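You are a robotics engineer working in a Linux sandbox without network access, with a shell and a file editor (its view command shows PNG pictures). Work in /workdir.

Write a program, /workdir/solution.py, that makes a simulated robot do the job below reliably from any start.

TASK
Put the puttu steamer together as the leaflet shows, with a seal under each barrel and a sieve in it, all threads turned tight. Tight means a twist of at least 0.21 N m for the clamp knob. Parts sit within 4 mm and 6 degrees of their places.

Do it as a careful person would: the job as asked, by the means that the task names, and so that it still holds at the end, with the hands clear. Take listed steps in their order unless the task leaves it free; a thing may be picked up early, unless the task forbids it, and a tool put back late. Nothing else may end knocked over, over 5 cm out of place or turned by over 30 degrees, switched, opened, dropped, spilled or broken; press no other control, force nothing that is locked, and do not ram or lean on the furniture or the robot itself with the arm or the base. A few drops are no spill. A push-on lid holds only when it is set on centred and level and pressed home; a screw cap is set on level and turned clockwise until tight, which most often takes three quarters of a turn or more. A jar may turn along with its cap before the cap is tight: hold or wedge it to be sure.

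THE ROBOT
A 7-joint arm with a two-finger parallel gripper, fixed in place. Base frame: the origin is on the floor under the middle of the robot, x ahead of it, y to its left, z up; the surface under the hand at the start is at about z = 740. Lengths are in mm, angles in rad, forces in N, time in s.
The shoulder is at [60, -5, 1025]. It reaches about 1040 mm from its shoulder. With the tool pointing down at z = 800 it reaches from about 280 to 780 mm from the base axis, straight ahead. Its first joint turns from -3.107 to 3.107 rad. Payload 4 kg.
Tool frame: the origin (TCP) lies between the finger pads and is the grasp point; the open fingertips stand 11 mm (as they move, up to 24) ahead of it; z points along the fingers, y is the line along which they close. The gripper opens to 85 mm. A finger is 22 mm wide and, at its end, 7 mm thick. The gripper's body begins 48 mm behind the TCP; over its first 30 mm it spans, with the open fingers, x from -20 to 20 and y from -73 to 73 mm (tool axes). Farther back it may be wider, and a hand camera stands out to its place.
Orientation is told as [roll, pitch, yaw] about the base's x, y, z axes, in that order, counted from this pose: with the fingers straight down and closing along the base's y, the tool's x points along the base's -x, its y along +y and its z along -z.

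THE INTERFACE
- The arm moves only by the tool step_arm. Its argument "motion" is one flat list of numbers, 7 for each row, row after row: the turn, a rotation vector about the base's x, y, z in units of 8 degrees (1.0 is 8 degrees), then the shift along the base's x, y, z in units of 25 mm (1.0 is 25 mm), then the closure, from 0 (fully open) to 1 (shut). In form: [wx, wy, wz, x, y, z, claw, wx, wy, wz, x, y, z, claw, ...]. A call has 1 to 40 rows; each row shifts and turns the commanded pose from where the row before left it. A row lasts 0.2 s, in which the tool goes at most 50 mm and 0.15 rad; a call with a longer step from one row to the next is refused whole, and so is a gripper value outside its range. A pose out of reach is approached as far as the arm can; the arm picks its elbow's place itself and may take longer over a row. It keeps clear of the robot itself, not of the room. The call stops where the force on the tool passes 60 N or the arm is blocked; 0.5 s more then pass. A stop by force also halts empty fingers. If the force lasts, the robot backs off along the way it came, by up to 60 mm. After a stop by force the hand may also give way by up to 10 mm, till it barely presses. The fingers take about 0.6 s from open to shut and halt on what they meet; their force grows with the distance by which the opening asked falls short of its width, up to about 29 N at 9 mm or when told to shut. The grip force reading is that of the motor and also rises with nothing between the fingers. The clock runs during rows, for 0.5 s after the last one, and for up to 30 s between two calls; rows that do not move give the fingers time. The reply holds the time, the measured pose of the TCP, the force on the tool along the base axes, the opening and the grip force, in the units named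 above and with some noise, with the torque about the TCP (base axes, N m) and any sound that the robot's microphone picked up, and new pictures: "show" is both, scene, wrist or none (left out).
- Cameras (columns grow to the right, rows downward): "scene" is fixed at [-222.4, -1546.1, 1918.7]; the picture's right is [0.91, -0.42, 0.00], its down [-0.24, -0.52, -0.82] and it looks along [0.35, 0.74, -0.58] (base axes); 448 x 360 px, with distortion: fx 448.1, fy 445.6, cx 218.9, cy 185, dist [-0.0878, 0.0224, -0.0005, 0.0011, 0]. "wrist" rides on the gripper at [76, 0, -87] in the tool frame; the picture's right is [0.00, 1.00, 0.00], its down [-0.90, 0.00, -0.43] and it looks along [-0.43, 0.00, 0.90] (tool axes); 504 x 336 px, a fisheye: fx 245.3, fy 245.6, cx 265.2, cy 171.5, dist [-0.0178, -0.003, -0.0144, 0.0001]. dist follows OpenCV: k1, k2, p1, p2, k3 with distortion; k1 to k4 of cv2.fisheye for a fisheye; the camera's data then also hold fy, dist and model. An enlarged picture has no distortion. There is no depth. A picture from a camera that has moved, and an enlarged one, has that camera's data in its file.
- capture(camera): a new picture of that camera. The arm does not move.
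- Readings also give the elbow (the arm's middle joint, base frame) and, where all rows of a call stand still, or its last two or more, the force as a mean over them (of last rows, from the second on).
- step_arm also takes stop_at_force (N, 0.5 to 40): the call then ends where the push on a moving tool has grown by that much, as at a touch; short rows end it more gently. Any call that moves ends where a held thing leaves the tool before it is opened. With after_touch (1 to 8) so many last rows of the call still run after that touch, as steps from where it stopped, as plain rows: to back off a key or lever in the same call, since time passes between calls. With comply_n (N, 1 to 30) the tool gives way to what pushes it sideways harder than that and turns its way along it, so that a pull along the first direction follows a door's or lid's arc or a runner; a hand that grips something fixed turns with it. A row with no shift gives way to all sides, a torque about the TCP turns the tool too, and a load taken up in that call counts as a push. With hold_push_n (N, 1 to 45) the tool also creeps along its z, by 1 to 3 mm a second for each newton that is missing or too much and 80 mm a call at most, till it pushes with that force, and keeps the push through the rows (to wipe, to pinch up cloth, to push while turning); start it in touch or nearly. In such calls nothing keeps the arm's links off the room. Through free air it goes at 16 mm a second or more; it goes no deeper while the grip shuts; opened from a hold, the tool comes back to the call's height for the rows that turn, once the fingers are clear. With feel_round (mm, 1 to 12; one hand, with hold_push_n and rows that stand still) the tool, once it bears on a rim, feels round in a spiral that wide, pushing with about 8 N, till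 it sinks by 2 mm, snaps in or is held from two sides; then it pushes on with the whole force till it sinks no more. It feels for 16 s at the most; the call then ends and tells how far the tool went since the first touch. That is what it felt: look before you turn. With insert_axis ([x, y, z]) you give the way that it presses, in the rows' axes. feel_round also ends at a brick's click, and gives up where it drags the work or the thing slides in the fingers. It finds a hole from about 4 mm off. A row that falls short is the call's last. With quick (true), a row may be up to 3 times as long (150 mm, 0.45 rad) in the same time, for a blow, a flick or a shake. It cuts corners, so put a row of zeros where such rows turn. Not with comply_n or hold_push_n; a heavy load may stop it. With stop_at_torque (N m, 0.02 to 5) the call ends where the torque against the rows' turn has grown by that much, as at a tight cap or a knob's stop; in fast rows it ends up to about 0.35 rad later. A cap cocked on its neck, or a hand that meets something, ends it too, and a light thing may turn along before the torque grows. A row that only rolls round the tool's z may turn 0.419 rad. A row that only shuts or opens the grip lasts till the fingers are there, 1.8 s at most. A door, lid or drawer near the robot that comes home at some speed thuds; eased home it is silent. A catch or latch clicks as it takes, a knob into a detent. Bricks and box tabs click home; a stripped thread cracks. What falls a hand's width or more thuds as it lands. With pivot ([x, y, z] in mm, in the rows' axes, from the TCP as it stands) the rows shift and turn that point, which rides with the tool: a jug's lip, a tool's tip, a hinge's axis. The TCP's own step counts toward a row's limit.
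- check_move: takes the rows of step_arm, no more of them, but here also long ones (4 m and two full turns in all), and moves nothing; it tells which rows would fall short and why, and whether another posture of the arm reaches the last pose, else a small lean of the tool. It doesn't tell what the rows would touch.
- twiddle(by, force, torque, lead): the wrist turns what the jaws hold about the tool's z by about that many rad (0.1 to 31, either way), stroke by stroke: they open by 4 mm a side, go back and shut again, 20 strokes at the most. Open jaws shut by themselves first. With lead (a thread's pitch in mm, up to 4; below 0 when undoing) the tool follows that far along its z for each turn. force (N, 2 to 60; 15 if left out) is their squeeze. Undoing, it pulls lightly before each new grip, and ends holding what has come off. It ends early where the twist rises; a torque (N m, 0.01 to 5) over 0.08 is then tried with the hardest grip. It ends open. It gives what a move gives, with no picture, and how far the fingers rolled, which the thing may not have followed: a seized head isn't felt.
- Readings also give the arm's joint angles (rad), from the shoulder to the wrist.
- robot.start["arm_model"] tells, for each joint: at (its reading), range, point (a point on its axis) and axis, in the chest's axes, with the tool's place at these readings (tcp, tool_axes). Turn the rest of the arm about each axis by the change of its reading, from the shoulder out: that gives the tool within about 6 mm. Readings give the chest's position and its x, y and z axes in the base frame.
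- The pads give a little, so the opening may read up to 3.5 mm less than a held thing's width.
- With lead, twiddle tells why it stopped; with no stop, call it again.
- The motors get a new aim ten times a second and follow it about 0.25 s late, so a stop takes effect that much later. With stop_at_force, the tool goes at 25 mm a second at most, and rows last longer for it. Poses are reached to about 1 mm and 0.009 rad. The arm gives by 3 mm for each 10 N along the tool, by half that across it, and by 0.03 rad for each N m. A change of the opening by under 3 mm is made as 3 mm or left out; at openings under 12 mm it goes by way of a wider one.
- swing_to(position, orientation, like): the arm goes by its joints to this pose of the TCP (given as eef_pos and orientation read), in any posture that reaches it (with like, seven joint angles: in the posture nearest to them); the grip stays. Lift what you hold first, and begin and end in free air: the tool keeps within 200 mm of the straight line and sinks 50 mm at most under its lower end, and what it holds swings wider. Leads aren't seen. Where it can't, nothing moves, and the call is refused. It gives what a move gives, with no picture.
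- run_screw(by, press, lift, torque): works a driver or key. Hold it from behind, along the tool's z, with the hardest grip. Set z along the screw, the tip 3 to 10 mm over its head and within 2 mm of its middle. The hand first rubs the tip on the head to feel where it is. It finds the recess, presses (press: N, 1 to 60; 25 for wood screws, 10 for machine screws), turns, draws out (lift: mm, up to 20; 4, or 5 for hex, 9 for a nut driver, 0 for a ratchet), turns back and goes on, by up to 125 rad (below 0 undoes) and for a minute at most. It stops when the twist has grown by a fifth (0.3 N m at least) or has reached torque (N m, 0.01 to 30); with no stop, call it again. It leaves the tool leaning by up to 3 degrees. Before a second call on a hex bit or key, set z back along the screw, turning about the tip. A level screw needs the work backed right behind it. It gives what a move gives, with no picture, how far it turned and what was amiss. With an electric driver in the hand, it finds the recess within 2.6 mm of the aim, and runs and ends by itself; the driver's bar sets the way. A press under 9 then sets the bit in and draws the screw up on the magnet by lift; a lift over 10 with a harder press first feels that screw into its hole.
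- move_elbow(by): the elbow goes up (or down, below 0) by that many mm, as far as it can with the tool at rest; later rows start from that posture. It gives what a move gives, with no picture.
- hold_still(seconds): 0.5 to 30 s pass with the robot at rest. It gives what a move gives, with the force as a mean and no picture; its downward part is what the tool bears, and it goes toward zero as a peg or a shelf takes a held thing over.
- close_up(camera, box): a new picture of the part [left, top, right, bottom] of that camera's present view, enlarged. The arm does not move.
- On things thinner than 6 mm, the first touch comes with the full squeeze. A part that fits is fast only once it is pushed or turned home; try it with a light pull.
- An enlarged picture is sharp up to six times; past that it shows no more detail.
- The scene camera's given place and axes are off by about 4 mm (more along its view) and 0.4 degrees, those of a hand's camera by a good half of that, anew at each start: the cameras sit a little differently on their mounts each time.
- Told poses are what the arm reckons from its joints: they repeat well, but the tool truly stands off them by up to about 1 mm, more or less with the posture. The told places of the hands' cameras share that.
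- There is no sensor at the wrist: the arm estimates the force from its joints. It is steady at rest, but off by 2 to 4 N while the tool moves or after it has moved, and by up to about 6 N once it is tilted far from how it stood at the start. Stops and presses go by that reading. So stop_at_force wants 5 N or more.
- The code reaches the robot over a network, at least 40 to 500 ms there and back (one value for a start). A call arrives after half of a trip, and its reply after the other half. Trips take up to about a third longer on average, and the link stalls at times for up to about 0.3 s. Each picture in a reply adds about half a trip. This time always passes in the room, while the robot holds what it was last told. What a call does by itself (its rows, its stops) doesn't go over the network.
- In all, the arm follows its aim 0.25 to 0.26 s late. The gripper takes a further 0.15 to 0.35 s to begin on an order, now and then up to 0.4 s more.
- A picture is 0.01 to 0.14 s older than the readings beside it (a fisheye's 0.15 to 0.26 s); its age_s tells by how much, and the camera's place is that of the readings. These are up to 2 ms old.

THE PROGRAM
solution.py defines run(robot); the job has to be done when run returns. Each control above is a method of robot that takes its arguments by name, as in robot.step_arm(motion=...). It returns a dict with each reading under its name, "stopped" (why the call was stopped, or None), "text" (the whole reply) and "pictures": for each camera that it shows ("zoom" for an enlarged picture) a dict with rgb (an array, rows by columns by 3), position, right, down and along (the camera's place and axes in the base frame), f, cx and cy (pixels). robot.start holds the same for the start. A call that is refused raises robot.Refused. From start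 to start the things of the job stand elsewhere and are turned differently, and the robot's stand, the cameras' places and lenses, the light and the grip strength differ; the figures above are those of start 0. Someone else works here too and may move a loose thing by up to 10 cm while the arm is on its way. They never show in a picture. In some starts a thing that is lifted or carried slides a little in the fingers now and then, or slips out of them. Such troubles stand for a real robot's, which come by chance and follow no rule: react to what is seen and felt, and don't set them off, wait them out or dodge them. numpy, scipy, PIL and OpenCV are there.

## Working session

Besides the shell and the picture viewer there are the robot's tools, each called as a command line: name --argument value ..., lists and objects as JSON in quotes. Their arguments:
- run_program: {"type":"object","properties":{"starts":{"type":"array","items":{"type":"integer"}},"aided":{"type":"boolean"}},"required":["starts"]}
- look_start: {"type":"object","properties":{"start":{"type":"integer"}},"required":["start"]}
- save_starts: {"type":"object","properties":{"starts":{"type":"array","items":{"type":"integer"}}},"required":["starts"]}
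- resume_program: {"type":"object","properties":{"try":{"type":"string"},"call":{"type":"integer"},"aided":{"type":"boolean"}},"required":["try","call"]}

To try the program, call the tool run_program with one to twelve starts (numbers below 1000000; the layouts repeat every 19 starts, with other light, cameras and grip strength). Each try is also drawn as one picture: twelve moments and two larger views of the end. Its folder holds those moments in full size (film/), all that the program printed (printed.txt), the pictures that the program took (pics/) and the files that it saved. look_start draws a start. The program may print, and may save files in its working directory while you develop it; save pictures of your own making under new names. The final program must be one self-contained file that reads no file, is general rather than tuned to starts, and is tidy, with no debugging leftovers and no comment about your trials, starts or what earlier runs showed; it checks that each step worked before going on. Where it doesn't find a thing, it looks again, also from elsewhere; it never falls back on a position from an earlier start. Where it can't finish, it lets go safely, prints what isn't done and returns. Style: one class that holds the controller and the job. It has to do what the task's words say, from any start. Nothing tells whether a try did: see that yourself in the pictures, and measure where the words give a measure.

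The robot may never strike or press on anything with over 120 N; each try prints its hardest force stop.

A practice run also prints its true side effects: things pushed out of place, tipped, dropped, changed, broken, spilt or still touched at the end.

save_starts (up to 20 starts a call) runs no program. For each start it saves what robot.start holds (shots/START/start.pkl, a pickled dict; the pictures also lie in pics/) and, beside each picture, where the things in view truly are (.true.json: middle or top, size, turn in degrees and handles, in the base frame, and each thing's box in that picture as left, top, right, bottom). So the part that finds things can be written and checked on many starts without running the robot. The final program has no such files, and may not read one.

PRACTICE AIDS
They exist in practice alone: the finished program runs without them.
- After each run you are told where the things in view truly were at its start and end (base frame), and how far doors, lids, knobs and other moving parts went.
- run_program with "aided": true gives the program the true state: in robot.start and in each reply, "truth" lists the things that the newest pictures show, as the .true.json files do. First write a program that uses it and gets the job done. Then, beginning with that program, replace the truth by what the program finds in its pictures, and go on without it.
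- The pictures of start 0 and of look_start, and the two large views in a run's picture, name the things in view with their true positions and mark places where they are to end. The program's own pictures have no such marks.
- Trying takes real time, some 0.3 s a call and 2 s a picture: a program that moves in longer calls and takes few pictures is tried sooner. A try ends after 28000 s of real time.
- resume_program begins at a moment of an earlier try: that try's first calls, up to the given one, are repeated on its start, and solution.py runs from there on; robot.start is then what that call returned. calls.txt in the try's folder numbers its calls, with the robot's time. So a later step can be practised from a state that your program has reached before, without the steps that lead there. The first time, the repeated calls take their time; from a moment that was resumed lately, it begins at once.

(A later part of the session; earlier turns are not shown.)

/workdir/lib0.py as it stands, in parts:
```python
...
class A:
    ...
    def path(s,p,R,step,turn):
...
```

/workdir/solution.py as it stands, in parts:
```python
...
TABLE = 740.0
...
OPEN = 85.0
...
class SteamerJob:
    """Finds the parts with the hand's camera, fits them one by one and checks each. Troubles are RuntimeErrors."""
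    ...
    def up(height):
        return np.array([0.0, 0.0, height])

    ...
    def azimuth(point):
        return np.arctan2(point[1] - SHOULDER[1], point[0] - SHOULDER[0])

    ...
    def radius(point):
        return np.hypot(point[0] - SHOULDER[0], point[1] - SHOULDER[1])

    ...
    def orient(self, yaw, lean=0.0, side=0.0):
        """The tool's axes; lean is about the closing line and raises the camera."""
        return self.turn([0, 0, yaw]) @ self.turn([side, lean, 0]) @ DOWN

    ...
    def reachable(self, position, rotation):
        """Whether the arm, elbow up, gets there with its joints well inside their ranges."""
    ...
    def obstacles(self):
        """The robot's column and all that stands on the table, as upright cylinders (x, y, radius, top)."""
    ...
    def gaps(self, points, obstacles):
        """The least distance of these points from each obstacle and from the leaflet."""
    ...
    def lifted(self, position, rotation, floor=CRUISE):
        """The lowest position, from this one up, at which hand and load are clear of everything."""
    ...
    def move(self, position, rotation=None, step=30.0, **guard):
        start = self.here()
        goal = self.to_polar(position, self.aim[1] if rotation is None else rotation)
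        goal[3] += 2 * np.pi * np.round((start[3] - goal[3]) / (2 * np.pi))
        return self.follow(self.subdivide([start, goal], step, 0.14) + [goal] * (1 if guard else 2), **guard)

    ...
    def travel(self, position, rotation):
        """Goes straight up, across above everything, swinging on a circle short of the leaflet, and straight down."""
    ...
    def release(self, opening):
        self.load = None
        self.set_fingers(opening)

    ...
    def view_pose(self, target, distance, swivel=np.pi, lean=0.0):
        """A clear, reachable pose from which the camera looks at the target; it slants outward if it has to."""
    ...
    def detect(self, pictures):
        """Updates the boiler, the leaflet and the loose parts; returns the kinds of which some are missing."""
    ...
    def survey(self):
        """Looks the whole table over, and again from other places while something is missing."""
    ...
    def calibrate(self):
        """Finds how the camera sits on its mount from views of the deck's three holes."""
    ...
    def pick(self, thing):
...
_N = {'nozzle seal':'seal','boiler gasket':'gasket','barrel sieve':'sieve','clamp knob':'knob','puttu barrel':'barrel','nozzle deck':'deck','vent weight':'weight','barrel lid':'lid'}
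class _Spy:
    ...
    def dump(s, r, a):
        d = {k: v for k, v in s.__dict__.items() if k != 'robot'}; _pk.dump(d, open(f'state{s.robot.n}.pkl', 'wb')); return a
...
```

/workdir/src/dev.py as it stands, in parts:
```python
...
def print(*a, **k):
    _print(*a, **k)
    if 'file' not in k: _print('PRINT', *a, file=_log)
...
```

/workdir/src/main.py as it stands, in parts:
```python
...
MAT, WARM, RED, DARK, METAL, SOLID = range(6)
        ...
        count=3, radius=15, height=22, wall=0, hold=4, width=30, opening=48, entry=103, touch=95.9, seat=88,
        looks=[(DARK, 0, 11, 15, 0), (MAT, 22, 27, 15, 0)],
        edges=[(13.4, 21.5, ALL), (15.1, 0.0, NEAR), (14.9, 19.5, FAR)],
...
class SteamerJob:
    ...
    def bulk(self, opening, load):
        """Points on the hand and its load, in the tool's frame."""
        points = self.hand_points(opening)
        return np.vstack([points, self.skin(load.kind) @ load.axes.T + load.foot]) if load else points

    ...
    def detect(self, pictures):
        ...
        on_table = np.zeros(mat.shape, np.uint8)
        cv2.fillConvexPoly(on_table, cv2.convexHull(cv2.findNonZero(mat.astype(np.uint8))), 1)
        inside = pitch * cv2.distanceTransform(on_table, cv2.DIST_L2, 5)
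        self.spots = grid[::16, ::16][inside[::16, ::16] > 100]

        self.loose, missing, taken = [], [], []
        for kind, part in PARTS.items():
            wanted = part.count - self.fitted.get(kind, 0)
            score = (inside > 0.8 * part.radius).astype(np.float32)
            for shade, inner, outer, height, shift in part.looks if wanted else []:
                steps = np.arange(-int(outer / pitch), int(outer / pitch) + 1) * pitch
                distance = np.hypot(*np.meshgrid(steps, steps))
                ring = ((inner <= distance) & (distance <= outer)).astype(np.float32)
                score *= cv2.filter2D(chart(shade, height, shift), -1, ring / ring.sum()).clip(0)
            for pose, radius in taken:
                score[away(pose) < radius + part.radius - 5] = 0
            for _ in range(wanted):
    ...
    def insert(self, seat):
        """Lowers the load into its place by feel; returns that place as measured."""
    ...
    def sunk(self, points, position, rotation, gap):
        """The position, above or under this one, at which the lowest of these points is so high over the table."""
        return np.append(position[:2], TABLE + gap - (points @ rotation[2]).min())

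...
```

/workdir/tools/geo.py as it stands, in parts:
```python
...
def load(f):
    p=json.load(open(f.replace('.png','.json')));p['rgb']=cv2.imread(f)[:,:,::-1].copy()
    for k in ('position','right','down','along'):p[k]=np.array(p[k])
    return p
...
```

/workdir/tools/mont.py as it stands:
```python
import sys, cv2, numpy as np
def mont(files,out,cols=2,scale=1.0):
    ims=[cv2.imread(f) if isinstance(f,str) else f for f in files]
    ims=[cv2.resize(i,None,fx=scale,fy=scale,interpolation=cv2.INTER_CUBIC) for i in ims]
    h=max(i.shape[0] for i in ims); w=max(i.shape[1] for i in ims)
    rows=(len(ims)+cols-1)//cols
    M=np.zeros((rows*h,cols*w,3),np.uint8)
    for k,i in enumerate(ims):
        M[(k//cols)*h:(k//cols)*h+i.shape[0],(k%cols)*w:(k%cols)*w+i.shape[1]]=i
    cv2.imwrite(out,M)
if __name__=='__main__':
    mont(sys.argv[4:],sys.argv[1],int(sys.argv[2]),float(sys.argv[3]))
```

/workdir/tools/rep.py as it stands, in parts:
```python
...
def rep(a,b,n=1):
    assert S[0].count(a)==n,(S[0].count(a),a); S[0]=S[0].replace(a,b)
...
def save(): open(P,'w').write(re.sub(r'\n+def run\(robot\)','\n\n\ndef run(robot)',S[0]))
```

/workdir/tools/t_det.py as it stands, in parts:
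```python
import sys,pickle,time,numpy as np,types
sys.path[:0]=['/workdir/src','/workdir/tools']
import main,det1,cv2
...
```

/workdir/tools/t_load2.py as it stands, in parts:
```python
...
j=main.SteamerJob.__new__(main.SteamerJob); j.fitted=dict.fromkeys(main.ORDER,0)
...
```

```bash
cd /workdir; sed -n '820,$p' src/main.py; cat src/dev.py; cat tools/mk.sh tools/rep.py tools/show.sh
```

```text
        kind = self.load.kind
        spans, slack = {'gasket': ([14, 14, 6, 0, 0, 0], [8, 8, 5, 0.05, 0.05, 0]),
                        'seal': ([3, 3, 6, 0, 0, 0], [1.5, 1.5, 5, 0.1, 0.1, 0]),
                        'deck': ([0, 0, 6, 0, 0, 0.06], [1, 1, 5, 0, 0, 0.1])}.get(kind, ([2, 2, 6, 0, 0, 0], [0.7, 0.7, 5, 0, 0, 0]))
        pose, share, _ = self.measure(kind, self.load_pose() - [0, 0, 3, 0, 0, 0], spans, slack)
        if share > 0.35:
            self.load.foot = self.rotation.T @ (pose[:3] - self.position)
            self.load.axes = self.rotation.T @ self.axes(pose)

    def upright_tilt(self):
        """The tool's lean and side at which its load is upright."""
        return self.to_polar(self.position, self.load.axes.T)[4:]

    def plan_placing(self, seat):
        """The tool's axes that keep the hand clear of the steamer's other parts when the load is at its seat."""
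        kind, part = self.load.kind, PARTS[self.load.kind]
        swivels = np.arange(0.8, 5.5, 0.13)
        if kind == 'deck':
            offset = self.load_pose()[5] - self.azimuth(self.position) - self.to_polar(self.position, self.rotation)[3]
            swivels = (seat[5] - offset - self.azimuth(seat) + THIRDS) % (2 * np.pi)
        obstacles, plans = self.obstacles(), []
        for swivel in swivels:
            rotation = self.orient(self.azimuth(seat) + swivel, *self.upright_tilt())
            position = np.append(seat[:2], TABLE + part.touch) - rotation @ self.load.foot
            if self.reachable(position, rotation) and self.reachable(self.lifted(position, rotation), rotation):
                cost = 4 * abs(swivel - np.pi) + self.crowding(position, rotation, part.width + 12, obstacles)
                plans.append((cost, rotation))
        if not plans:
            raise RuntimeError(f'the place of the {kind} is out of reach')
        return min(plans, key=lambda plan: plan[0])[1]

    def sight_seat(self, seat, rotation):
        """Carries the load to where the camera sees past it onto what it goes on, and measures that."""
        part = PARTS[self.load.kind]
        mark, top, size = {'gasket': ('boiler', LIP_TOP, 0), 'deck': (None, STUD_TOP, 0), 'knob': ('stud', STUD_TOP, 8),
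                           'weight': ('deck', NOZZLE_TOP, 8), 'seal': ('nozzle', NOZZLE_TOP, 11),
                           'barrel': ('nozzle', NOZZLE_TOP, 11)}.get(self.load.kind, ('barrel', BARREL_TOP, 26))
        position = self.lifted(np.append(seat[:2], TABLE + top + 25) - rotation @ self.load.foot, rotation)
        if size:
            forward = np.cross(rotation[:, 1], [0, 0, -1.0])
            camera = rotation @ (CAMERA_PLACE - self.load.foot)
            drop = (position + rotation @ self.load.foot)[2] - TABLE - top
            past = camera @ forward + (part.radius + 2 - camera @ forward) * (1 + drop / camera[2]) + size
            position = self.lifted(position - max(past, 0) * forward, rotation)
        self.travel(position, rotation)
        if mark is None:
            return seat
        expected = seat.copy()
        expected[2] = TABLE + (PARTS[mark].seat if mark in ORDER else 0)
        turns = mark in ('boiler', 'deck')
        span = 3.5 if mark == 'stud' else 6
        pose, share, _ = self.measure(mark, expected, [span, span, 0, 0, 0, 0.03 * turns], [3, 3, 0, 0, 0, 0.1 * turns])
        if share < 0.2:
            raise RuntimeError(f'the {mark} is not where it was')
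        return np.array([*pose[:2], seat[2], 0, 0, pose[5]])

    def foot_height(self):
        return self.load_pose()[2] - TABLE

    def feel_round(self):
        """Lets a load that stands on a rim find its way in."""
        here = self.here()
        self.follow([here] * 5, hold_push_n=7, feel_round=3, insert_axis=[0, 0, -1])

    def insert(self, seat):
        """Lowers the load into its place by feel; returns that place as measured."""
        kind, part = self.load.kind, PARTS[self.load.kind]
        rotation = self.plan_placing(seat)
        for _ in range(3):
            seat = self.sight_seat(seat, rotation)
            self.measure_load()
            held = self.pose_of(seat[:3], rotation @ self.load.axes)
            twist = self.within_third(seat[5] - held[5]) if kind == 'deck' else 0
            rotation = self.turn([0, 0, twist]) @ self.turn([*-held[3:5], 0]) @ rotation
            level = np.append(seat[:2], TABLE) - rotation @ self.load.foot
            self.move(np.append(level[:2], self.aim[0][2]), rotation)
            self.move(level + self.up(part.entry + 7), rotation, step=20)
            if kind == 'sieve':
                if not self.lower(level[2] + part.entry - 8, 6):
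                    self.lower(level[2] + part.touch, 6, step=5)
                    return seat
            else:
                self.lower(level[2] + part.touch - 4, 7)
                if kind in ('knob', 'weight', 'barrel', 'lid') and self.foot_height() > part.touch + 3:
                    self.feel_round()
                if self.foot_height() < part.touch + 3:
                    return seat
            print(f'the {kind} did not go in: foot at {self.foot_height():.1f}')
        raise RuntimeError(f'the {kind} does not go into its place')

    def sunk(self, points, position, rotation, gap):
        """The position, above or under this one, at which the lowest of these points is so high over the table."""
        return np.append(position[:2], TABLE + gap - (points @ rotation[2]).min())

    def clear_of_table(self, position, rotation, opening):
        points = self.hand_points(opening)
        return np.all(points @ rotation[2] + position[2] > TABLE + np.where(points[:, 2] < -30, 12, 1))

    def set_down(self):
        """Puts the load on a free spot of the table, as near to upright as the hand can lean; returns that spot."""
        load, obstacles = self.load, self.obstacles()
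        opening = min(load.width + 14, OPEN)
        body, bulk = self.skin(load.kind) @ load.axes.T + load.foot, self.bulk(load.width, load)
        ideal, side = self.upright_tilt()
        plans = []
        for lean in sorted(np.append(np.arange(-0.5, 1.65, 0.1), np.clip(ideal, -0.5, 1.6)), key=lambda lean: abs(lean - ideal)):
            for spot, swivel in itertools.product(self.spots, np.pi + np.array([0, -0.7, 0.7, -1.5, 1.5])):
                rotation = self.orient(self.azimuth(spot) + swivel, lean, side)
                position = self.sunk(bulk, spot - rotation @ body.mean(0), rotation, 0)
                if not self.clear_of_table(position + self.up(1.5), rotation, opening):
                    break
                if self.reachable(position, rotation) and self.reachable(position + self.up(120), rotation):
                    room = self.gaps(bulk @ rotation.T + position, obstacles).min()
                    if room > 22:
                        detour = np.linalg.norm(spot[:2] - self.position[:2]) + 2 * max(self.radius(spot) - 600, 0)
                        plans.append((detour / 5 + 10 * abs(swivel - np.pi) - min(room, 70), spot, position, rotation))
            if plans:
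                break
        else:
            raise RuntimeError(f'no spot is free for the {load.kind}')
        _, spot, position, rotation = min(plans, key=lambda plan: plan[0])
        self.travel(position + self.up(30), rotation)
        self.lower(position[2] - 2, 6)
        self.release(opening)
        self.move(self.aim[0] - 25 * rotation[:, 2], step=12)
        self.loose.append(Record(kind=load.kind, pose=np.append(spot, [0, 0, 0])))
        return spot

    def plan_rescue(self, thing):
        """A grasp of a stray part from which the hand can turn it upright, or at least take it to the table."""
        part, axes, obstacles = PARTS[thing.kind], self.axes(thing.pose), self.obstacles(but=thing)
        tilt, toward = np.hypot(*thing.pose[3:5]), np.arctan2(axes[1, 2], axes[0, 2])
        height, width = part.girth if tilt > 0.9 or part.wall else (part.hold + 8, part.width)
        middle = thing.pose[:3] + height * axes[:, 2]
        yaws = toward + (np.arange(2) * np.pi if 0.3 < tilt < 2.9 and not part.wall else np.arange(24) * np.pi / 12)
        plans = []
        for yaw, lean, side in itertools.product(yaws, np.arange(-0.5, 1.15, 0.1), (-1, 1) if part.wall else (0,)):
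            rotation = self.orient(yaw, lean)
            outward = rotation[:, 1] - axes[:, 2] * (rotation[:, 1] @ axes[:, 2])
            pinch = middle + side * part.wall * outward / np.linalg.norm(outward)
            position = pinch - (self.fingertip(width) - 7) * rotation[:, 2]
            position[2] = max(position[2], self.sunk(self.hand_points(width), position, rotation, 1.5)[2])
            if self.clear_of_table(position, rotation, width) and self.reachable(position, rotation) \
                    and self.reachable(position + self.up(120), rotation):
                upright = self.to_polar(position, axes.T @ rotation)[4]
                cost = 60 * abs(lean) - pinch[2] if tilt < 0.9 or part.wall else 20 * abs(lean) + 60 * abs(upright - 0.3)
                plans.append((cost + self.crowding(position, rotation, width + 16, obstacles), position, rotation, width))
        if not plans:
            raise RuntimeError(f'the stray {thing.kind} is out of reach')
        return min(plans, key=lambda plan: plan[0])[1:]

    def rescue(self, thing):
        """Takes a part that has tipped over or fallen on the steamer, and stands it on the table."""
        position, rotation, width = self.plan_rescue(thing)
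        self.opening = min(width + 18, OPEN)
        self.travel(position + self.up(45), rotation)
        self.grip(thing, position, rotation, width, 12)
        return self.set_down()

    def feel_height(self, place, swivel, opening, force):
        """Presses the fingertips on what should be at this place; returns how much higher than that they meet it."""
        self.opening = opening
        rotation = self.orient(self.azimuth(place) + swivel)
        position = place + self.up(self.fingertip(opening))
        self.move(np.append(self.aim[0][:2], position[2] + 36))
        self.move(position + self.up(36), rotation)
        self.lower(position[2] - 4, force, step=3)
        return self.position[2] - position[2]

    def press_gasket(self):
        """Presses the gasket down at three places, and strokes it inward where it rides on the boiler's lip."""
        for _ in range(3):
            heights = []
            for angle in self.steamer[5] + np.pi / 3 + THIRDS:
                place = self.steamer[:3] + 89 * self.heading(angle) + self.up(PARTS['gasket'].seat + PARTS['gasket'].height)
                swivel = (angle - self.azimuth(place)) % np.pi + np.pi / 2
                heights.append(self.feel_height(place, swivel, 6, 7))
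                if heights[-1] > 2.2:
                    self.move(self.aim[0] - 3 * self.heading(angle) - self.up(2), step=1)
            print('GASKET', np.array(heights), file=_log)
            if max(heights) < 2.2:
                return min(heights) > -2.5
        return False

    def press_seal(self, seat):
        """Pushes a seal down its nozzle with a fingertip on either side."""
        swivel = self.here()[3]
        self.rise(14)
        height = self.feel_height(seat[:3] + self.up(8.6), swivel, 48, 14)
        print('SEAL', height, file=_log)
        return abs(height) < 2.5

    def sits(self, kind, seat):
        """Whether the camera, from where it is, sees a part at its seat."""
        pose, share, _ = self.measure(kind, seat, [3, 3, 6, 0, 0, 0], [2, 2, 5, 0, 0, 0])
        return share > 0.3 and np.linalg.norm(pose[:2] - seat[:2]) < 3.5 and abs(pose[2] - seat[2]) < 5

    def confirm(self, kind, seat):
        """Draws the hand back from a part that it has let go, and checks it by touch or by sight."""
        part = PARTS[kind]
        if kind == 'gasket':
            return self.press_gasket()
        if kind == 'seal':
            return self.press_seal(seat)
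        if kind == 'deck':
            self.locate_deck()
            return True
        self.rise(TABLE + part.seat + part.height + 45 + self.fingertip(self.opening) - self.position[2])
        if self.sits(kind, seat):
            return True
        self.look_at(seat[:3] + self.up(part.height), 190)
        return self.sits(kind, seat)

    # ---------------------------------------------------------------- the knobs

    def screw(self, angle, step, **guard):
        """Turns the hand clockwise, following the thread; returns how far it turned."""
        start = self.here()
        self.follow(self.subdivide([start, start - [0, 0, PITCH * angle / (2 * np.pi), angle, 0, 0]], 30, step), **guard)
        return start[3] - self.here()[3]

    def wind_back(self, knob):
        """Lets the knob go, turns back as far as the wrist can and stands upright round the knob."""
        self.release(PARTS['knob'].width + 12)
        self.move(self.grasp_position('knob', knob[:3], DOWN), self.orient(self.azimuth(knob) + self.here()[3]))
        start = self.here()
        goal = np.array([*start[:3], SWIVELS[1], *start[4:]])
        self.follow(self.subdivide([start, goal], 30, 0.4) + [goal])

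    def grip_knob(self):
        if abs(self.set_fingers(0) - PARTS['knob'].width) > 4:
            raise RuntimeError('the knob is not on its stud')

    def run_down(self, knob):
        """Turns a knob that has just been set on its stud down to about a millimetre over the deck."""
        knob[2], goal = TABLE + THREAD_START, TABLE + PARTS['knob'].seat + 1.2
        while knob[2] > goal + 0.1:
            self.wind_back(knob)
            self.grip_knob()
            stroke = min((knob[2] - goal) / PITCH * 2 * np.pi, SWIVELS[1] - SWIVELS[0])
            knob[2] -= PITCH * self.screw(stroke, 0.24) / (2 * np.pi)
        self.release(PARTS['knob'].opening)

    def nudge_round(self):
        """Turns the hand a small step clockwise; returns the torque against it."""
        self.screw(0.1, 0.1)
        return self.reply['torque'][2]

    def turn_tight(self, index):
        """Turns a knob step by step till it has resisted for a while; returns the highest twist that it took."""
        self.locate_deck()
        knob = self.seat('knob', index) + [0, 0, 1, 0, 0, 0]
        self.opening = PARTS['knob'].width + 12
        rotation = self.orient(self.azimuth(knob) + SWIVELS[1])
        self.travel(self.grasp_position('knob', knob[:3], rotation) + self.up(50), rotation)
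        knob, share, _ = self.measure('knob', knob, [5, 5, 0, 0, 0, 0], [5, 5, 0, 0, 0, 0])
        if share < 0.3:
            raise RuntimeError('a knob is not on its stud')
        position = self.grasp_position('knob', knob[:3], rotation)
        self.move(position + self.up(26), rotation)
        if self.lower(position[2], 9, step=5):
            raise RuntimeError('the fingers met something on their way to a knob')
        drag = np.mean([self.nudge_round() for _ in range(8)])
        self.grip_knob()
        excess, twists = 0.0, []
        while excess < 0.6 and len(twists) < 160:
            if self.here()[3] < SWIVELS[0]:
                self.wind_back(knob)
                self.grip_knob()
            twists.append(self.nudge_round() - drag)
            excess = max(0.0, excess + twists[-1] - 0.14)
        self.set_fingers(PARTS['knob'].width + 12)
        print('TWISTS', len(twists), round(drag, 2), np.array(twists[-12:]), file=_log)
        return max(twists[-8:])

    def tighten(self):
        """Tightens the knobs in turn, and once more, since each one shifts the load on the others."""
        for _ in range(2):
            twists = [self.attempt(self.turn_tight, index) for index in range(3)]
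        self.tight = 1
        self.locate_deck()

    # ---------------------------------------------------------------- the job

    def seat(self, kind, index):
        """Where a part belongs."""
        seat = self.steamer + [0, 0, PARTS[kind].seat, 0, 0, 0]
        if kind == 'knob':
            seat[:3] += STUD_CIRCLE * self.heading(seat[5] + THIRDS[index])
        elif PARTS[kind].count == 3:
            seat[:3] += NOZZLE_CIRCLE * self.heading(seat[5] + np.pi / 3 + THIRDS[index])
        return seat

    def install(self, kind):
        part = PARTS[kind]
        if kind in ('gasket', 'deck'):
            self.measure_boiler()
        self.pick(self.choose(kind))
        seat = self.insert(self.seat(kind, self.fitted[kind]))
        if kind == 'knob':
            self.run_down(seat)
        else:
            if kind in ('barrel', 'lid'):
                self.lower(self.aim[0][2] - 8, 10, step=1)
            self.release(part.width + 8)
        if not self.confirm(kind, seat):
            print(f'the {kind} does not sit right')
        self.fitted[kind] += 1

    def attempt(self, action, *arguments):
        """Does a step; after a trouble it frees the hand, looks the table over and tries again."""
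        for _ in range(3):
            try:
                return action(*arguments)
            except RuntimeError as trouble:
                print(f'{trouble}; looking again')
                if self.load and self.holding():
                    self.set_down()
                self.load = None
                self.move(self.lifted(*self.aim))
                self.survey()
                if self.fitted['deck']:
                    self.locate_deck()
        raise RuntimeError('gave up')

    def run(self):
        pictures = self.survey()
        self.attempt(self.calibrate)
        self.detect(pictures)
        for kind in ORDER:
            while self.fitted[kind] < PARTS[kind].count:
                self.attempt(self.install, kind)
            if kind == 'knob' and not getattr(self, 'tight', 0):
                self.tighten()
        self.opening = OPEN
        self.overview(self.facing, 330)


def run(robot):
    SteamerJob(robot).run()


# ======================= development harness =======================
import pickle as _pk, sys as _sys, os as _os, traceback as _tb, time as _time
np.set_printoptions(precision=2, suppress=True, linewidth=220)
_log = open('log.txt', 'w', buffering=1)
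_os.makedirs('fits', exist_ok=True)
_N = {'nozzle seal':'seal','boiler gasket':'gasket','barrel sieve':'sieve','clamp knob':'knob','puttu barrel':'barrel','nozzle deck':'deck','vent weight':'weight','barrel lid':'lid'}
class _Spy:
    def __init__(s, r): s._r = r; s.start = r.start; s.Refused = r.Refused; s.n = 0; s.truth = None; s.clock = 0
    def __getattr__(s, name):
        f = getattr(s._r, name)
        def g(**kw):
            s.n += 1
            r = f(**kw)
            if r.get('truth') is not None:
                s.truth = r['truth']; seen = s.__dict__.setdefault('seen', [])
                for t in s.truth:
                    c = np.array(t['centre'])
                    if not any(n == t['name'] and np.linalg.norm(c - o) < 8 for n, o in seen):
                        seen.append((t['name'], c))
                        if s.n > 20 and c[2] < 815 and not (s.job.load and _N.get(t['name']) == s.job.load.kind and np.linalg.norm(c - s.job.position) < 140): print('NEWPLACE', f'#{s.n}', t['name'], c, t['tilt'], file=_log)
            s.clock = r.get('clock', s.clock)
            if name == 'step_arm':
                ex = [l[:110] for l in r['text'].split('\n') if not l.startswith(('clock','eef','orien','ft_','torque','grip_','joint','elbow','chest')) and l.strip()]
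                g_ = {k: v for k, v in kw.items() if k != 'motion'}
                print(f"  #{s.n} t{s.clock} rows{len(kw['motion'])//7} {g_ or ''} p{r['eef_pos']} F{r['ft_force']} T{r['torque'][2]} w{r['grip_width']} j7 {r['joint angles'][6]} e{r['elbow'][2]:.0f} {ex or ''}", file=_log)
                j = s.__dict__.get('job')
                if j and j.load and s.truth and j.load.kind != 'deck':
                    j.read(r); lp = j.load_pose(); mid = lp[:3] + j.axes(lp)[:, 2] * PARTS[j.load.kind].height / 2
                    c = [t for t in s.truth if _N.get(t['name']) == j.load.kind]
                    if c:
                        t = min(c, key=lambda t: np.linalg.norm(t['centre'] - mid)); d = j.rotation.T @ (t['centre'] - mid)
                        if 2.5 < np.linalg.norm(d) < 45 or (np.linalg.norm(d) < 45 and t['tilt'] > 2): print('HELD', f'#{s.n}', j.load.kind, d, 'tilt', t['tilt'], file=_log)
            if name == 'move_elbow': print(f"ELBOW #{s.n} t{s.clock} {r['elbow']} {r['eef_pos']} {r['joint angles']} {r['stopped']}", file=_log)
            return r
        return g
_print = print
def print(*a, **k):
    _print(*a, **k)
    if 'file' not in k: _print('PRINT', *a, file=_log)
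def _wrap(cls):
    cnt = [0]
    om = cls.measure
    def measure(s, kind, pose, spans, slack):
        t0 = _time.process_time()
        out = om(s, kind, pose, spans, slack); res, share, pic = out
        who = _sys._getframe(1).f_code.co_name; cnt[0] += 1
        tr = ''
        if s.robot.truth and kind in ORDER:
            c = [np.array(t['centre']) for t in s.robot.truth if _N.get(t['name']) == kind]
            if c:
                c = min(c, key=lambda c: np.hypot(*(c[:2] - res[:2]))) - [0, 0, PARTS[kind].height / 2]
                if kind == 'deck': c = c - 13.6 * s.heading(res[5] + THIRDS)[np.argmin(np.linalg.norm(c - 13.6 * s.heading(res[5] + THIRDS) - res[:3], axis=1))]
                if np.hypot(*(c[:2] - res[:2])) < 30: tr = f'err {res[:3] - c}'
        name = f'{cnt[0]:03d}_{who}_{kind}'
        print(f"FIT {name} #{s.robot.n} share {share:.2f} at {res[:3]} d {res[:3] - pose[:3]} {(res[3:] - pose[3:]) * 57.3} {tr}", file=_log)
        o = s.outline(kind); im = pic['rgb'][:, :, ::-1].copy(); org = s.camera(pic)[0]; ax = s.axes(res)
        o = o[o[:, 6] * np.sum((o[:, 3:6] @ ax.T) * (org - res[:3] - o[:, :3] @ ax.T), 1) >= 0]
        for q in s.project(pic, o[:, :3] @ ax.T + res[:3]):
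            if np.all(abs(q) < 2000): cv2.circle(im, tuple(np.round(q).astype(int).tolist()), 1, (0, 255, 255), -1)
        cv2.putText(im, f'{name} {share:.2f}', (4, 22), 0, .7, (0, 255, 0), 2)
        cv2.imwrite(f'fits/{name}.jpg', im)
        _pk.dump(dict(pic=pic, kind=kind, pose=np.array(pose), spans=spans, slack=slack, mount=s.mount.copy(), res=res, share=share, who=who, truth=s.robot.truth, hand=(s.position, s.rotation), width=s.reply['grip_width']), open(f'fits/{name}.pkl', 'wb'))
        return out
    cls.measure = measure
    def after(name, say):
        o = getattr(cls, name)
        def f(s, *a, **k):
            r = o(s, *a, **k); print(name.upper(), f'#{s.robot.n} t{s.robot.clock}', say(s, r, a), file=_log); return r
        setattr(cls, name, f)
    after('detect', lambda s, r, a: (_pk.dump(a[0], open(f'survey{s.robot.n}.pkl', 'wb')), r, s.steamer, [(t.kind[:3], *t.pose[:2].round().astype(int).tolist(), round(float(t.score), 2)) for t in s.loose])[1:])
    after('calibrate', lambda s, r, a: s.mount)
    after('plan_grasp', lambda s, r, a: (a[0].kind, round(s.radius(a[0].pose)), s.to_polar(a[0].pose[:3], r[0])[3:5], r[1]))
    after('plan_placing', lambda s, r, a: s.to_polar(a[0][:3], r)[3:5])
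    after('insert', lambda s, r, a: (s.load.kind, round(s.foot_height(), 1), s.load_pose()[:2] - r[:2]))
    def dump(s, r, a):
        d = {k: v for k, v in s.__dict__.items() if k != 'robot'}; _pk.dump(d, open(f'state{s.robot.n}.pkl', 'wb')); return a
    after('install', dump); after('tighten', dump)
_wrap(SteamerJob)
_RESUME = None
def _state(robot):
    import glob
    best = None
    for f in glob.glob(_RESUME):
        d = _pk.load(open(f, 'rb'))
        e = np.abs(np.array(d['reply']['joint angles']) - robot.start['joint angles']).sum() + np.abs(d['position'] - robot.start['eef_pos']).sum()
        if best is None or e < best[0]: best = (e, f, d)
    print('resume', best[:2], file=_log)
    return best[2]
def run(robot):
    spy = _Spy(robot)
    if _RESUME:
        j = SteamerJob.__new__(SteamerJob); j.__dict__.update(_state(robot)); j.robot = spy
        j.survey0 = j.survey; first = [1]
        j.survey = lambda: None if first and first.pop() else j.survey0()
        j.calibrate = lambda: None; d0 = j.detect; f2 = [1]
        j.detect = lambda p: None if p is None else d0(p)
    else:
        j = SteamerJob(spy)
    spy.job = j
    try:
        j.run()
    except Exception:
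        print(_tb.format_exc(), file=_log); print(_tb.format_exc()[-300:])
    t = robot.capture(camera='wrist').get('truth') or []
    print('END', [(x['name'].split()[-1], x['centre'], x['tilt']) for x in t], file=_log)
cd /workdir; cat src/main.py src/dev.py > solution.py
[ -n "$1" ] && sed -i "s|^_RESUME = None|_RESUME = '/workdir/$1'|" solution.py
python3 -m pyflakes solution.py 2>/dev/null; python3 -c "import ast;ast.parse(open('solution.py').read())"; date
"""usage: from rep import *; rep(old,new); meth(name,text); save()"""
import re
P='/workdir/src/main.py'; S=[open(P).read()]
def rep(a,b,n=1):
    assert S[0].count(a)==n,(S[0].count(a),a); S[0]=S[0].replace(a,b)
def span(name):
    m=re.search(r'^(    @staticmethod\n)?    def %s\(.*?(?=^    (def |@|# -----)|^def |\Z)'%name,S[0],re.S|re.M); assert m,name
    return m.span()
def meth(name,text):
    a,b=span(name); t=text.strip('\n'); S[0]=S[0][:a]+(t+'\n\n' if t else '')+S[0][b:]
def add(after,text):
    a,b=span(after); S[0]=S[0][:b]+text.strip('\n')+'\n\n'+S[0][b:]
def save(): open(P,'w').write(re.sub(r'\n+def run\(robot\)','\n\n\ndef run(robot)',S[0]))
show () 
{ 
    awk -v a=$2 -v b=$3 '{ if (match($0,/#[0-9]+/)) n=substr($0,RSTART+1,RLENGTH-1)+0; if(n>=a && n<=b) print }' runs/027_start$1/log.txt | cut -c1-260
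}
```

```bash
cd /workdir; cat > /tmp/e6.py <<'EOF'
import sys; sys.path.insert(0,'/workdir/tools')
from rep import *
rep("score = (inside > 0.8 * part.radius).astype(np.float32)", "score = (inside > (25 if kind == 'barrel' else 5)).astype(np.float32)")
rep("looks=[(DARK, 0, 11, 15, 0), (MAT, 22, 27, 15, 0)],", "looks=[(SOLID, 0, 11, 15, 0), (MAT, 22, 27, 15, 0)],")
save()
EOF
python3 /tmp/e6.py; cat tools/t_det.py; ls runs | tail -15; python3 - <<'EOF'
import json,glob
f=sorted(glob.glob('/workdir/shots/0/pics/*.true.json'))[0]
d=json.load(open(f)); print(type(d)); 
for t in (d if isinstance(d,list) else d['things'])[:30]: print(t)
EOF
```

```text
import sys,pickle,time,numpy as np,types
sys.path[:0]=['/workdir/src','/workdir/tools']
import main,det1,cv2
from mont import mont
ims=[]
for k in [0,1,2,3,6,9,10,11,12,15,17,18]:
    S=pickle.load(open(f'/workdir/runs/017_start{k}/survey.pkl','rb')); t0=time.time()
    j=main.SteamerJob(types.SimpleNamespace(start=pickle.load(open(f'/workdir/shots/{k}/start.pkl','rb'))))
    h=j.hue(np.array([p['rgb'] for p in S])); j.mat_hue=np.median(h[h<-.2])
    m=j.detect(S); tr=det1.truth(k); s=f'{k} {time.time()-t0:.1f}s {m} B{j.steamer[[0,1,5]].round(2)} L{None if j.leaflet is None else j.leaflet[[0,1,5]].round(2)}'
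    last=''
    for t in j.loose:
        d=min([np.hypot(*(t.pose[:2]-c)) for n,c in tr if n==t.kind]+[999])
        s+=(f' |{t.kind[:3]}' if t.kind!=last else '')+f' {t.score*100:.0f}'+(f'({d:.0f})' if d>6 and t.kind not in('knob','deck') else ''); last=t.kind
    print(s)
    p=S[8 if k in(2,3,6,12,15) else 9] if 0 else S[4 if k in(2,3,6,12,15) else 3]; im=p['rgb'][:,:,::-1].copy()
    L=j.leaflet; P=np.array([[0,-210,0],[0,210,0],[132,210,266],[132,-210,266]])@j.axes(L).T+L[:3]
    for a,b in zip(P,np.roll(P,1,0)):
        for q in j.project(p,np.linspace(a,b,20)): cv2.circle(im,tuple(q.round().astype(int)),1,(0,0,255),-1)
    for x,y,r,z in j.obstacles():
        for q in j.project(p,np.array([x,y,z])+r*j.heading(np.arange(0,6.28,.3))): cv2.circle(im,tuple(q.round().astype(int)),0,(0,255,255),-1)
    ims.append(im)
mont(ims,'/workdir/v/a.png',4,1)
024_start4
025_start17
026_start4
027_start0
027_start1
027_start11
027_start12
027_start13
027_start14
027_start3
027_start5
027_start6
027_start7
027_start8
027_start9
<class 'dict'>
{'name': 'boiler gasket', 'centre': [477.0, -374.0, 744.0], 'size': [193.0, 188.0, 9.0], 'yaw': -85.0, 'tilt': 0, 'foot_top_z': [740.0, 749.0], 'box': [233, 211, 281, 245]}
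{'name': 'nozzle deck', 'centre': [493.0, 147.0, 755.0], 'size': [222.0, 226.0, 30.0], 'yaw': -92.0, 'tilt': 0, 'foot_top_z': [740.0, 770.0], 'box': [186, 149, 231, 174]}
{'name': 'vent weight', 'centre': [398.0, 292.0, 756.0], 'size': [22.0, 22.0, 32.0], 'yaw': 91.0, 'tilt': 0, 'foot_top_z': [740.0, 772.0], 'box': [177, 147, 182, 155]}
{'name': 'nozzle seal', 'centre': [254.0, 10.0, 744.0], 'size': [58.0, 55.0, 9.0], 'yaw': 114.0, 'tilt': 0, 'foot_top_z': [740.0, 749.0], 'box': [165, 185, 178, 194]}
{'name': 'puttu barrel', 'centre': [646.0, 410.0, 808.0], 'size': [51.0, 52.0, 135.0], 'yaw': -137.0, 'tilt': 0, 'foot_top_z': [740.0, 875.0], 'box': [209, 109, 220, 136]}
{'name': 'barrel sieve', 'centre': [276.0, -597.0, 792.0], 'size': [44.0, 44.0, 104.0], 'yaw': -146.0, 'tilt': 0, 'foot_top_z': [740.0, 844.0], 'box': [230, 260, 243, 286]}
{'name': 'barrel lid', 'centre': [406.0, -570.0, 756.0], 'size': [59.0, 59.0, 31.0], 'yaw': 168.0, 'tilt': 0, 'foot_top_z': [740.0, 771.0], 'box': [257, 257, 274, 272]}
{'name': 'nozzle seal', 'centre': [503.0, 334.0, 744.0], 'size': [58.0, 55.0, 9.0], 'yaw': 52.0, 'tilt': 0, 'foot_top_z': [740.0, 749.0], 'box': [190, 141, 201, 148]}
{'name': 'puttu barrel', 'centre': [354.0, 355.0, 808.0], 'size': [51.0, 52.0, 135.0], 'yaw': 47.0, 'tilt': 0, 'foot_top_z': [740.0, 875.0], 'box': [160, 125, 172, 153]}
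{'name': 'barrel sieve', 'centre': [664.0, -484.0, 792.0], 'size': [44.0, 44.0, 104.0], 'yaw': -1.0, 'tilt': 0, 'foot_top_z': [740.0, 844.0], 'box': [305, 211, 316, 235]}
{'name': 'barrel lid', 'centre': [251.0, -240.0, 756.0], 'size': [59.0, 59.0, 31.0], 'yaw': 65.0, 'tilt': 0, 'foot_top_z': [740.0, 771.0], 'box': [184, 217, 199, 229]}
{'name': 'nozzle seal', 'centre': [288.0, 151.0, 744.0], 'size': [58.0, 55.0, 9.0], 'yaw': 31.0, 'tilt': 0, 'foot_top_z': [740.0, 749.0], 'box': [162, 168, 174, 176]}
{'name': 'puttu barrel', 'centre': [614.0, 314.0, 808.0], 'size': [51.0, 52.0, 135.0], 'yaw': -88.0, 'tilt': 0, 'foot_top_z': [740.0, 875.0], 'box': [211, 118, 222, 146]}
{'name': 'barrel sieve', 'centre': [350.0, -718.0, 792.0], 'size': [44.0, 44.0, 104.0], 'yaw': -7.0, 'tilt': 0, 'foot_top_z': [740.0, 844.0], 'box': [266, 278, 279, 305]}
{'name': 'barrel lid', 'centre': [578.0, -632.0, 756.0], 'size': [59.0, 59.0, 31.0], 'yaw': -31.0, 'tilt': 0, 'foot_top_z': [740.0, 771.0], 'box': [306, 254, 323, 268]}
{'name': 'clamp knob', 'centre': [614.0, -100.0, 751.0], 'size': [30.0, 30.0, 22.0], 'yaw': 140.0, 'tilt': 0, 'foot_top_z': [740.0, 762.0], 'box': [251, 179, 258, 186]}
```

```bash
cd /workdir; python3 tools/t_det.py; cat > src/exp2.py <<'EOF'


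# ======================= experiment: tipped parts =======================
def _views(j, spy, target, tag):
    out = []
    for sw, lean in ((np.pi, 0), (np.pi - 2.1, 0), (np.pi + 2.1, 0), (np.pi, 0.44), (np.pi - 1, -0.3)):
        v = j.view_pose(np.array(target, float), 220, sw, lean)
        if v is None: continue
        j.opening = OPEN
        try:
            j.travel(*v)
        except RuntimeError as e:
            print('view', e); continue
        p = j.snap(); out.append((sw, lean, p, spy.truth, j.position, j.rotation))
    _pk.dump(dict(views=out, state={k: v for k, v in j.__dict__.items() if k != 'robot'}, target=target), open(f'stray_{tag}.pkl', 'wb'))

def run(robot):
    global CARRY
    CARRY = TABLE + 75
    spy = _Spy(robot); j = SteamerJob(spy); spy.job = j
    rng = np.random.default_rng(int(abs(robot.start['eef_pos'][0]) * 10))
    try:
        pictures = j.survey(); j.calibrate(); j.detect(pictures)
        before = list(j.loose)
        used = []
        for kind, lean in (('knob', 1.3), ('knob', 1.0), ('weight', 1.2), ('lid', 1.4), ('lid', 1.0), ('sieve', 0.5), ('sieve', 0.15), ('barrel', 0.6), ('seal', 1.2)):
            try:
                thing = min([t for t in j.loose if t.kind == kind and any(t is b for b in before)], key=lambda t: abs(j.radius(t.pose) - 500))
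                j.pick(thing)
                obs = j.obstacles(); best = None
                for spot in j.spots:
                    for sw in (np.pi, np.pi - .8, np.pi + .8):
                        R = j.orient(j.azimuth(spot) + sw, lean)
                        pos = j.sunk(j.bulk(j.load.width, j.load), spot, R, rng.uniform(40, 70))
                        if j.reachable(pos, R) and j.reachable(pos + j.up(100), R):
                            room = j.gaps(np.array([spot]), obs).min() + rng.uniform(0, 10)
                            if best is None or room > best[0]: best = (room, j.lifted(pos, R), R, spot)
                j.travel(best[1], best[2]); j.release(OPEN); j.robot.hold_still(seconds=2); j.move(j.aim[0] + j.up(100))
                j.loose.append(Record(kind='lid', pose=np.append(best[3] + [0, 0, 30], [0, 0, 0]), score=0)); used.append((kind, best[3]))
            except RuntimeError as e:
                print('EXP', kind, e)
                if j.load: j.release(OPEN)
        j.loose = before
        j.opening = OPEN
        tr = {}
        osnap = j.snap
        def snap():
            p = osnap()
            for t in spy.truth: tr[t['name'], tuple(np.round(np.array(t['centre']) / 6))] = t
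            return p
        j.snap = snap
        state = {k: v for k, v in j.__dict__.items() if k not in ('robot', 'snap')}
        pictures = j.survey(); del j.snap
        _pk.dump(dict(pictures=pictures, state=state, truth=list(tr.values())), open('after.pkl', 'wb'))
        j.loose = [Record(kind='barrel', pose=np.array([*t['centre'][:2], TABLE, 0, 0, 0])) for t in tr.values() if t['name'] in _N and t['size'][2] > 80 and t['tilt'] < 10]
        n = 0
        for t in tr.values():
            if t['name'] in _N and (t['tilt'] > 3 or t['foot_top_z'][0] > 743):
                print('STRAY', t, file=_log)
                _views(j, spy, [*(np.array(t['centre'][:2]) + rng.uniform(-12, 12, 2)), TABLE + 15], f"{n}_{_N[t['name']]}"); n += 1
    except Exception:
        print(_tb.format_exc(), file=_log); print(_tb.format_exc()[-300:])
EOF
bash tools/mk.sh; cat src/exp2.py >> solution.py
```

```text
0 3.3s [] B[ 448.75 -118.75    3.17] L[703.77 -71.18   0.19] |dec 85 |gas 86 |sea 84 80 38 |lid 90 82 82 |sie 90 89 87 |kno 96 95 95 |wei 94 |bar 52 50 47
1 3.1s [] B[ 551.25 -121.25    3.12] L[ 809.17 -236.41   -0.07] |dec 84 |gas 87 |sea 83 81 66 |lid 86 77 73 |sie 90 89 87 |kno 97 97 96 |wei 93 |bar 67 39 37
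2 3.0s ['weight'] B[ 308.75 -401.25    2.33] L[ 451.29 -555.26   -0.88] |dec 80 |gas 73(7) |sea 65 63(7) 58(8) |lid 76(7) 69(11) 68(7) |sie 84(9) 79(7) 74 |kno 93 93 92 |bar 44 39(9) 39
3 2.8s [] B[ 378.75 -401.25    2.37] L[ 457.78 -581.12   -0.58] |dec 80 |gas 84 |sea 70 67 49 |lid 81(6) 74(8) 69 |sie 86 85 82 |kno 96 96 94 |wei 93 |bar 57 53 44
6 2.8s [] B[ 306.25 -406.25    2.35] L[ 437.91 -623.46   -0.82] |dec 83 |gas 75 |sea 83 76 71 |lid 93 88 81 |sie 94 91 88 |kno 97 95 94 |wei 87 |bar 65 50 46
9 2.9s ['weight'] B[ 451.25 -123.75    3.14] L[ 684.38 -228.95    0.22] |dec 82 |gas 85 |sea 83 81 70 |lid 74 67 67 |sie 88 85 85 |kno 97 93 93 |bar 56 46 42
10 2.9s [] B[ 448.75 -121.25    3.17] L[705.73 -96.65  -0.09] |dec 80 |gas 91 |sea 74 69 51 |lid 89 76 75 |sie 90(7) 89(8) 87(9) |kno 97 96 92 |wei 70 |bar 71 59 53
11 3.0s [] B[451.25 -71.25   3.12] L[648.6   85.93  -0.22] |dec 84 |gas 79 |sea 85 80 80 |lid 95 89 88 |sie 92 90 88 |kno 96 95 90 |wei 92 |bar 63 60 48
12 2.9s ['weight'] B[ 376.25 -403.75    2.37] L[ 593.86 -535.62   -0.8 ] |dec 85 |gas 81 |sea 83 83 79 |lid 95 91 87 |sie 92 88 86 |kno 96 95 94 |bar 51 45 41
15 2.8s [] B[ 411.25 -438.75    2.38] L[ 499.73 -693.28   -0.79] |dec 82 |gas 78 |sea 82 81 77 |lid 90 72 54 |sie 91 90 89 |kno 97 96 96 |wei 94 |bar 68 58 52
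17 2.9s [] B[ 503.75 -171.25    3.13] L[ 729.65 -269.15   -0.05] |dec 84 |gas 81 |sea 85 84 76 |lid 78 72 69 |sie 87 83 81 |kno 97 96 94 |wei 91 |bar 62 58 30
18 2.9s [] B[ 451.25 -168.75    3.12] L[ 695.79 -263.33   -0.13] |dec 82 |gas 69 |sea 82 70 63 |lid 84 83 82 |sie 86 75 64 |kno 94 94 93 |wei 93 |bar 61 49 35
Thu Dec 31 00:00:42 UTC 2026
```

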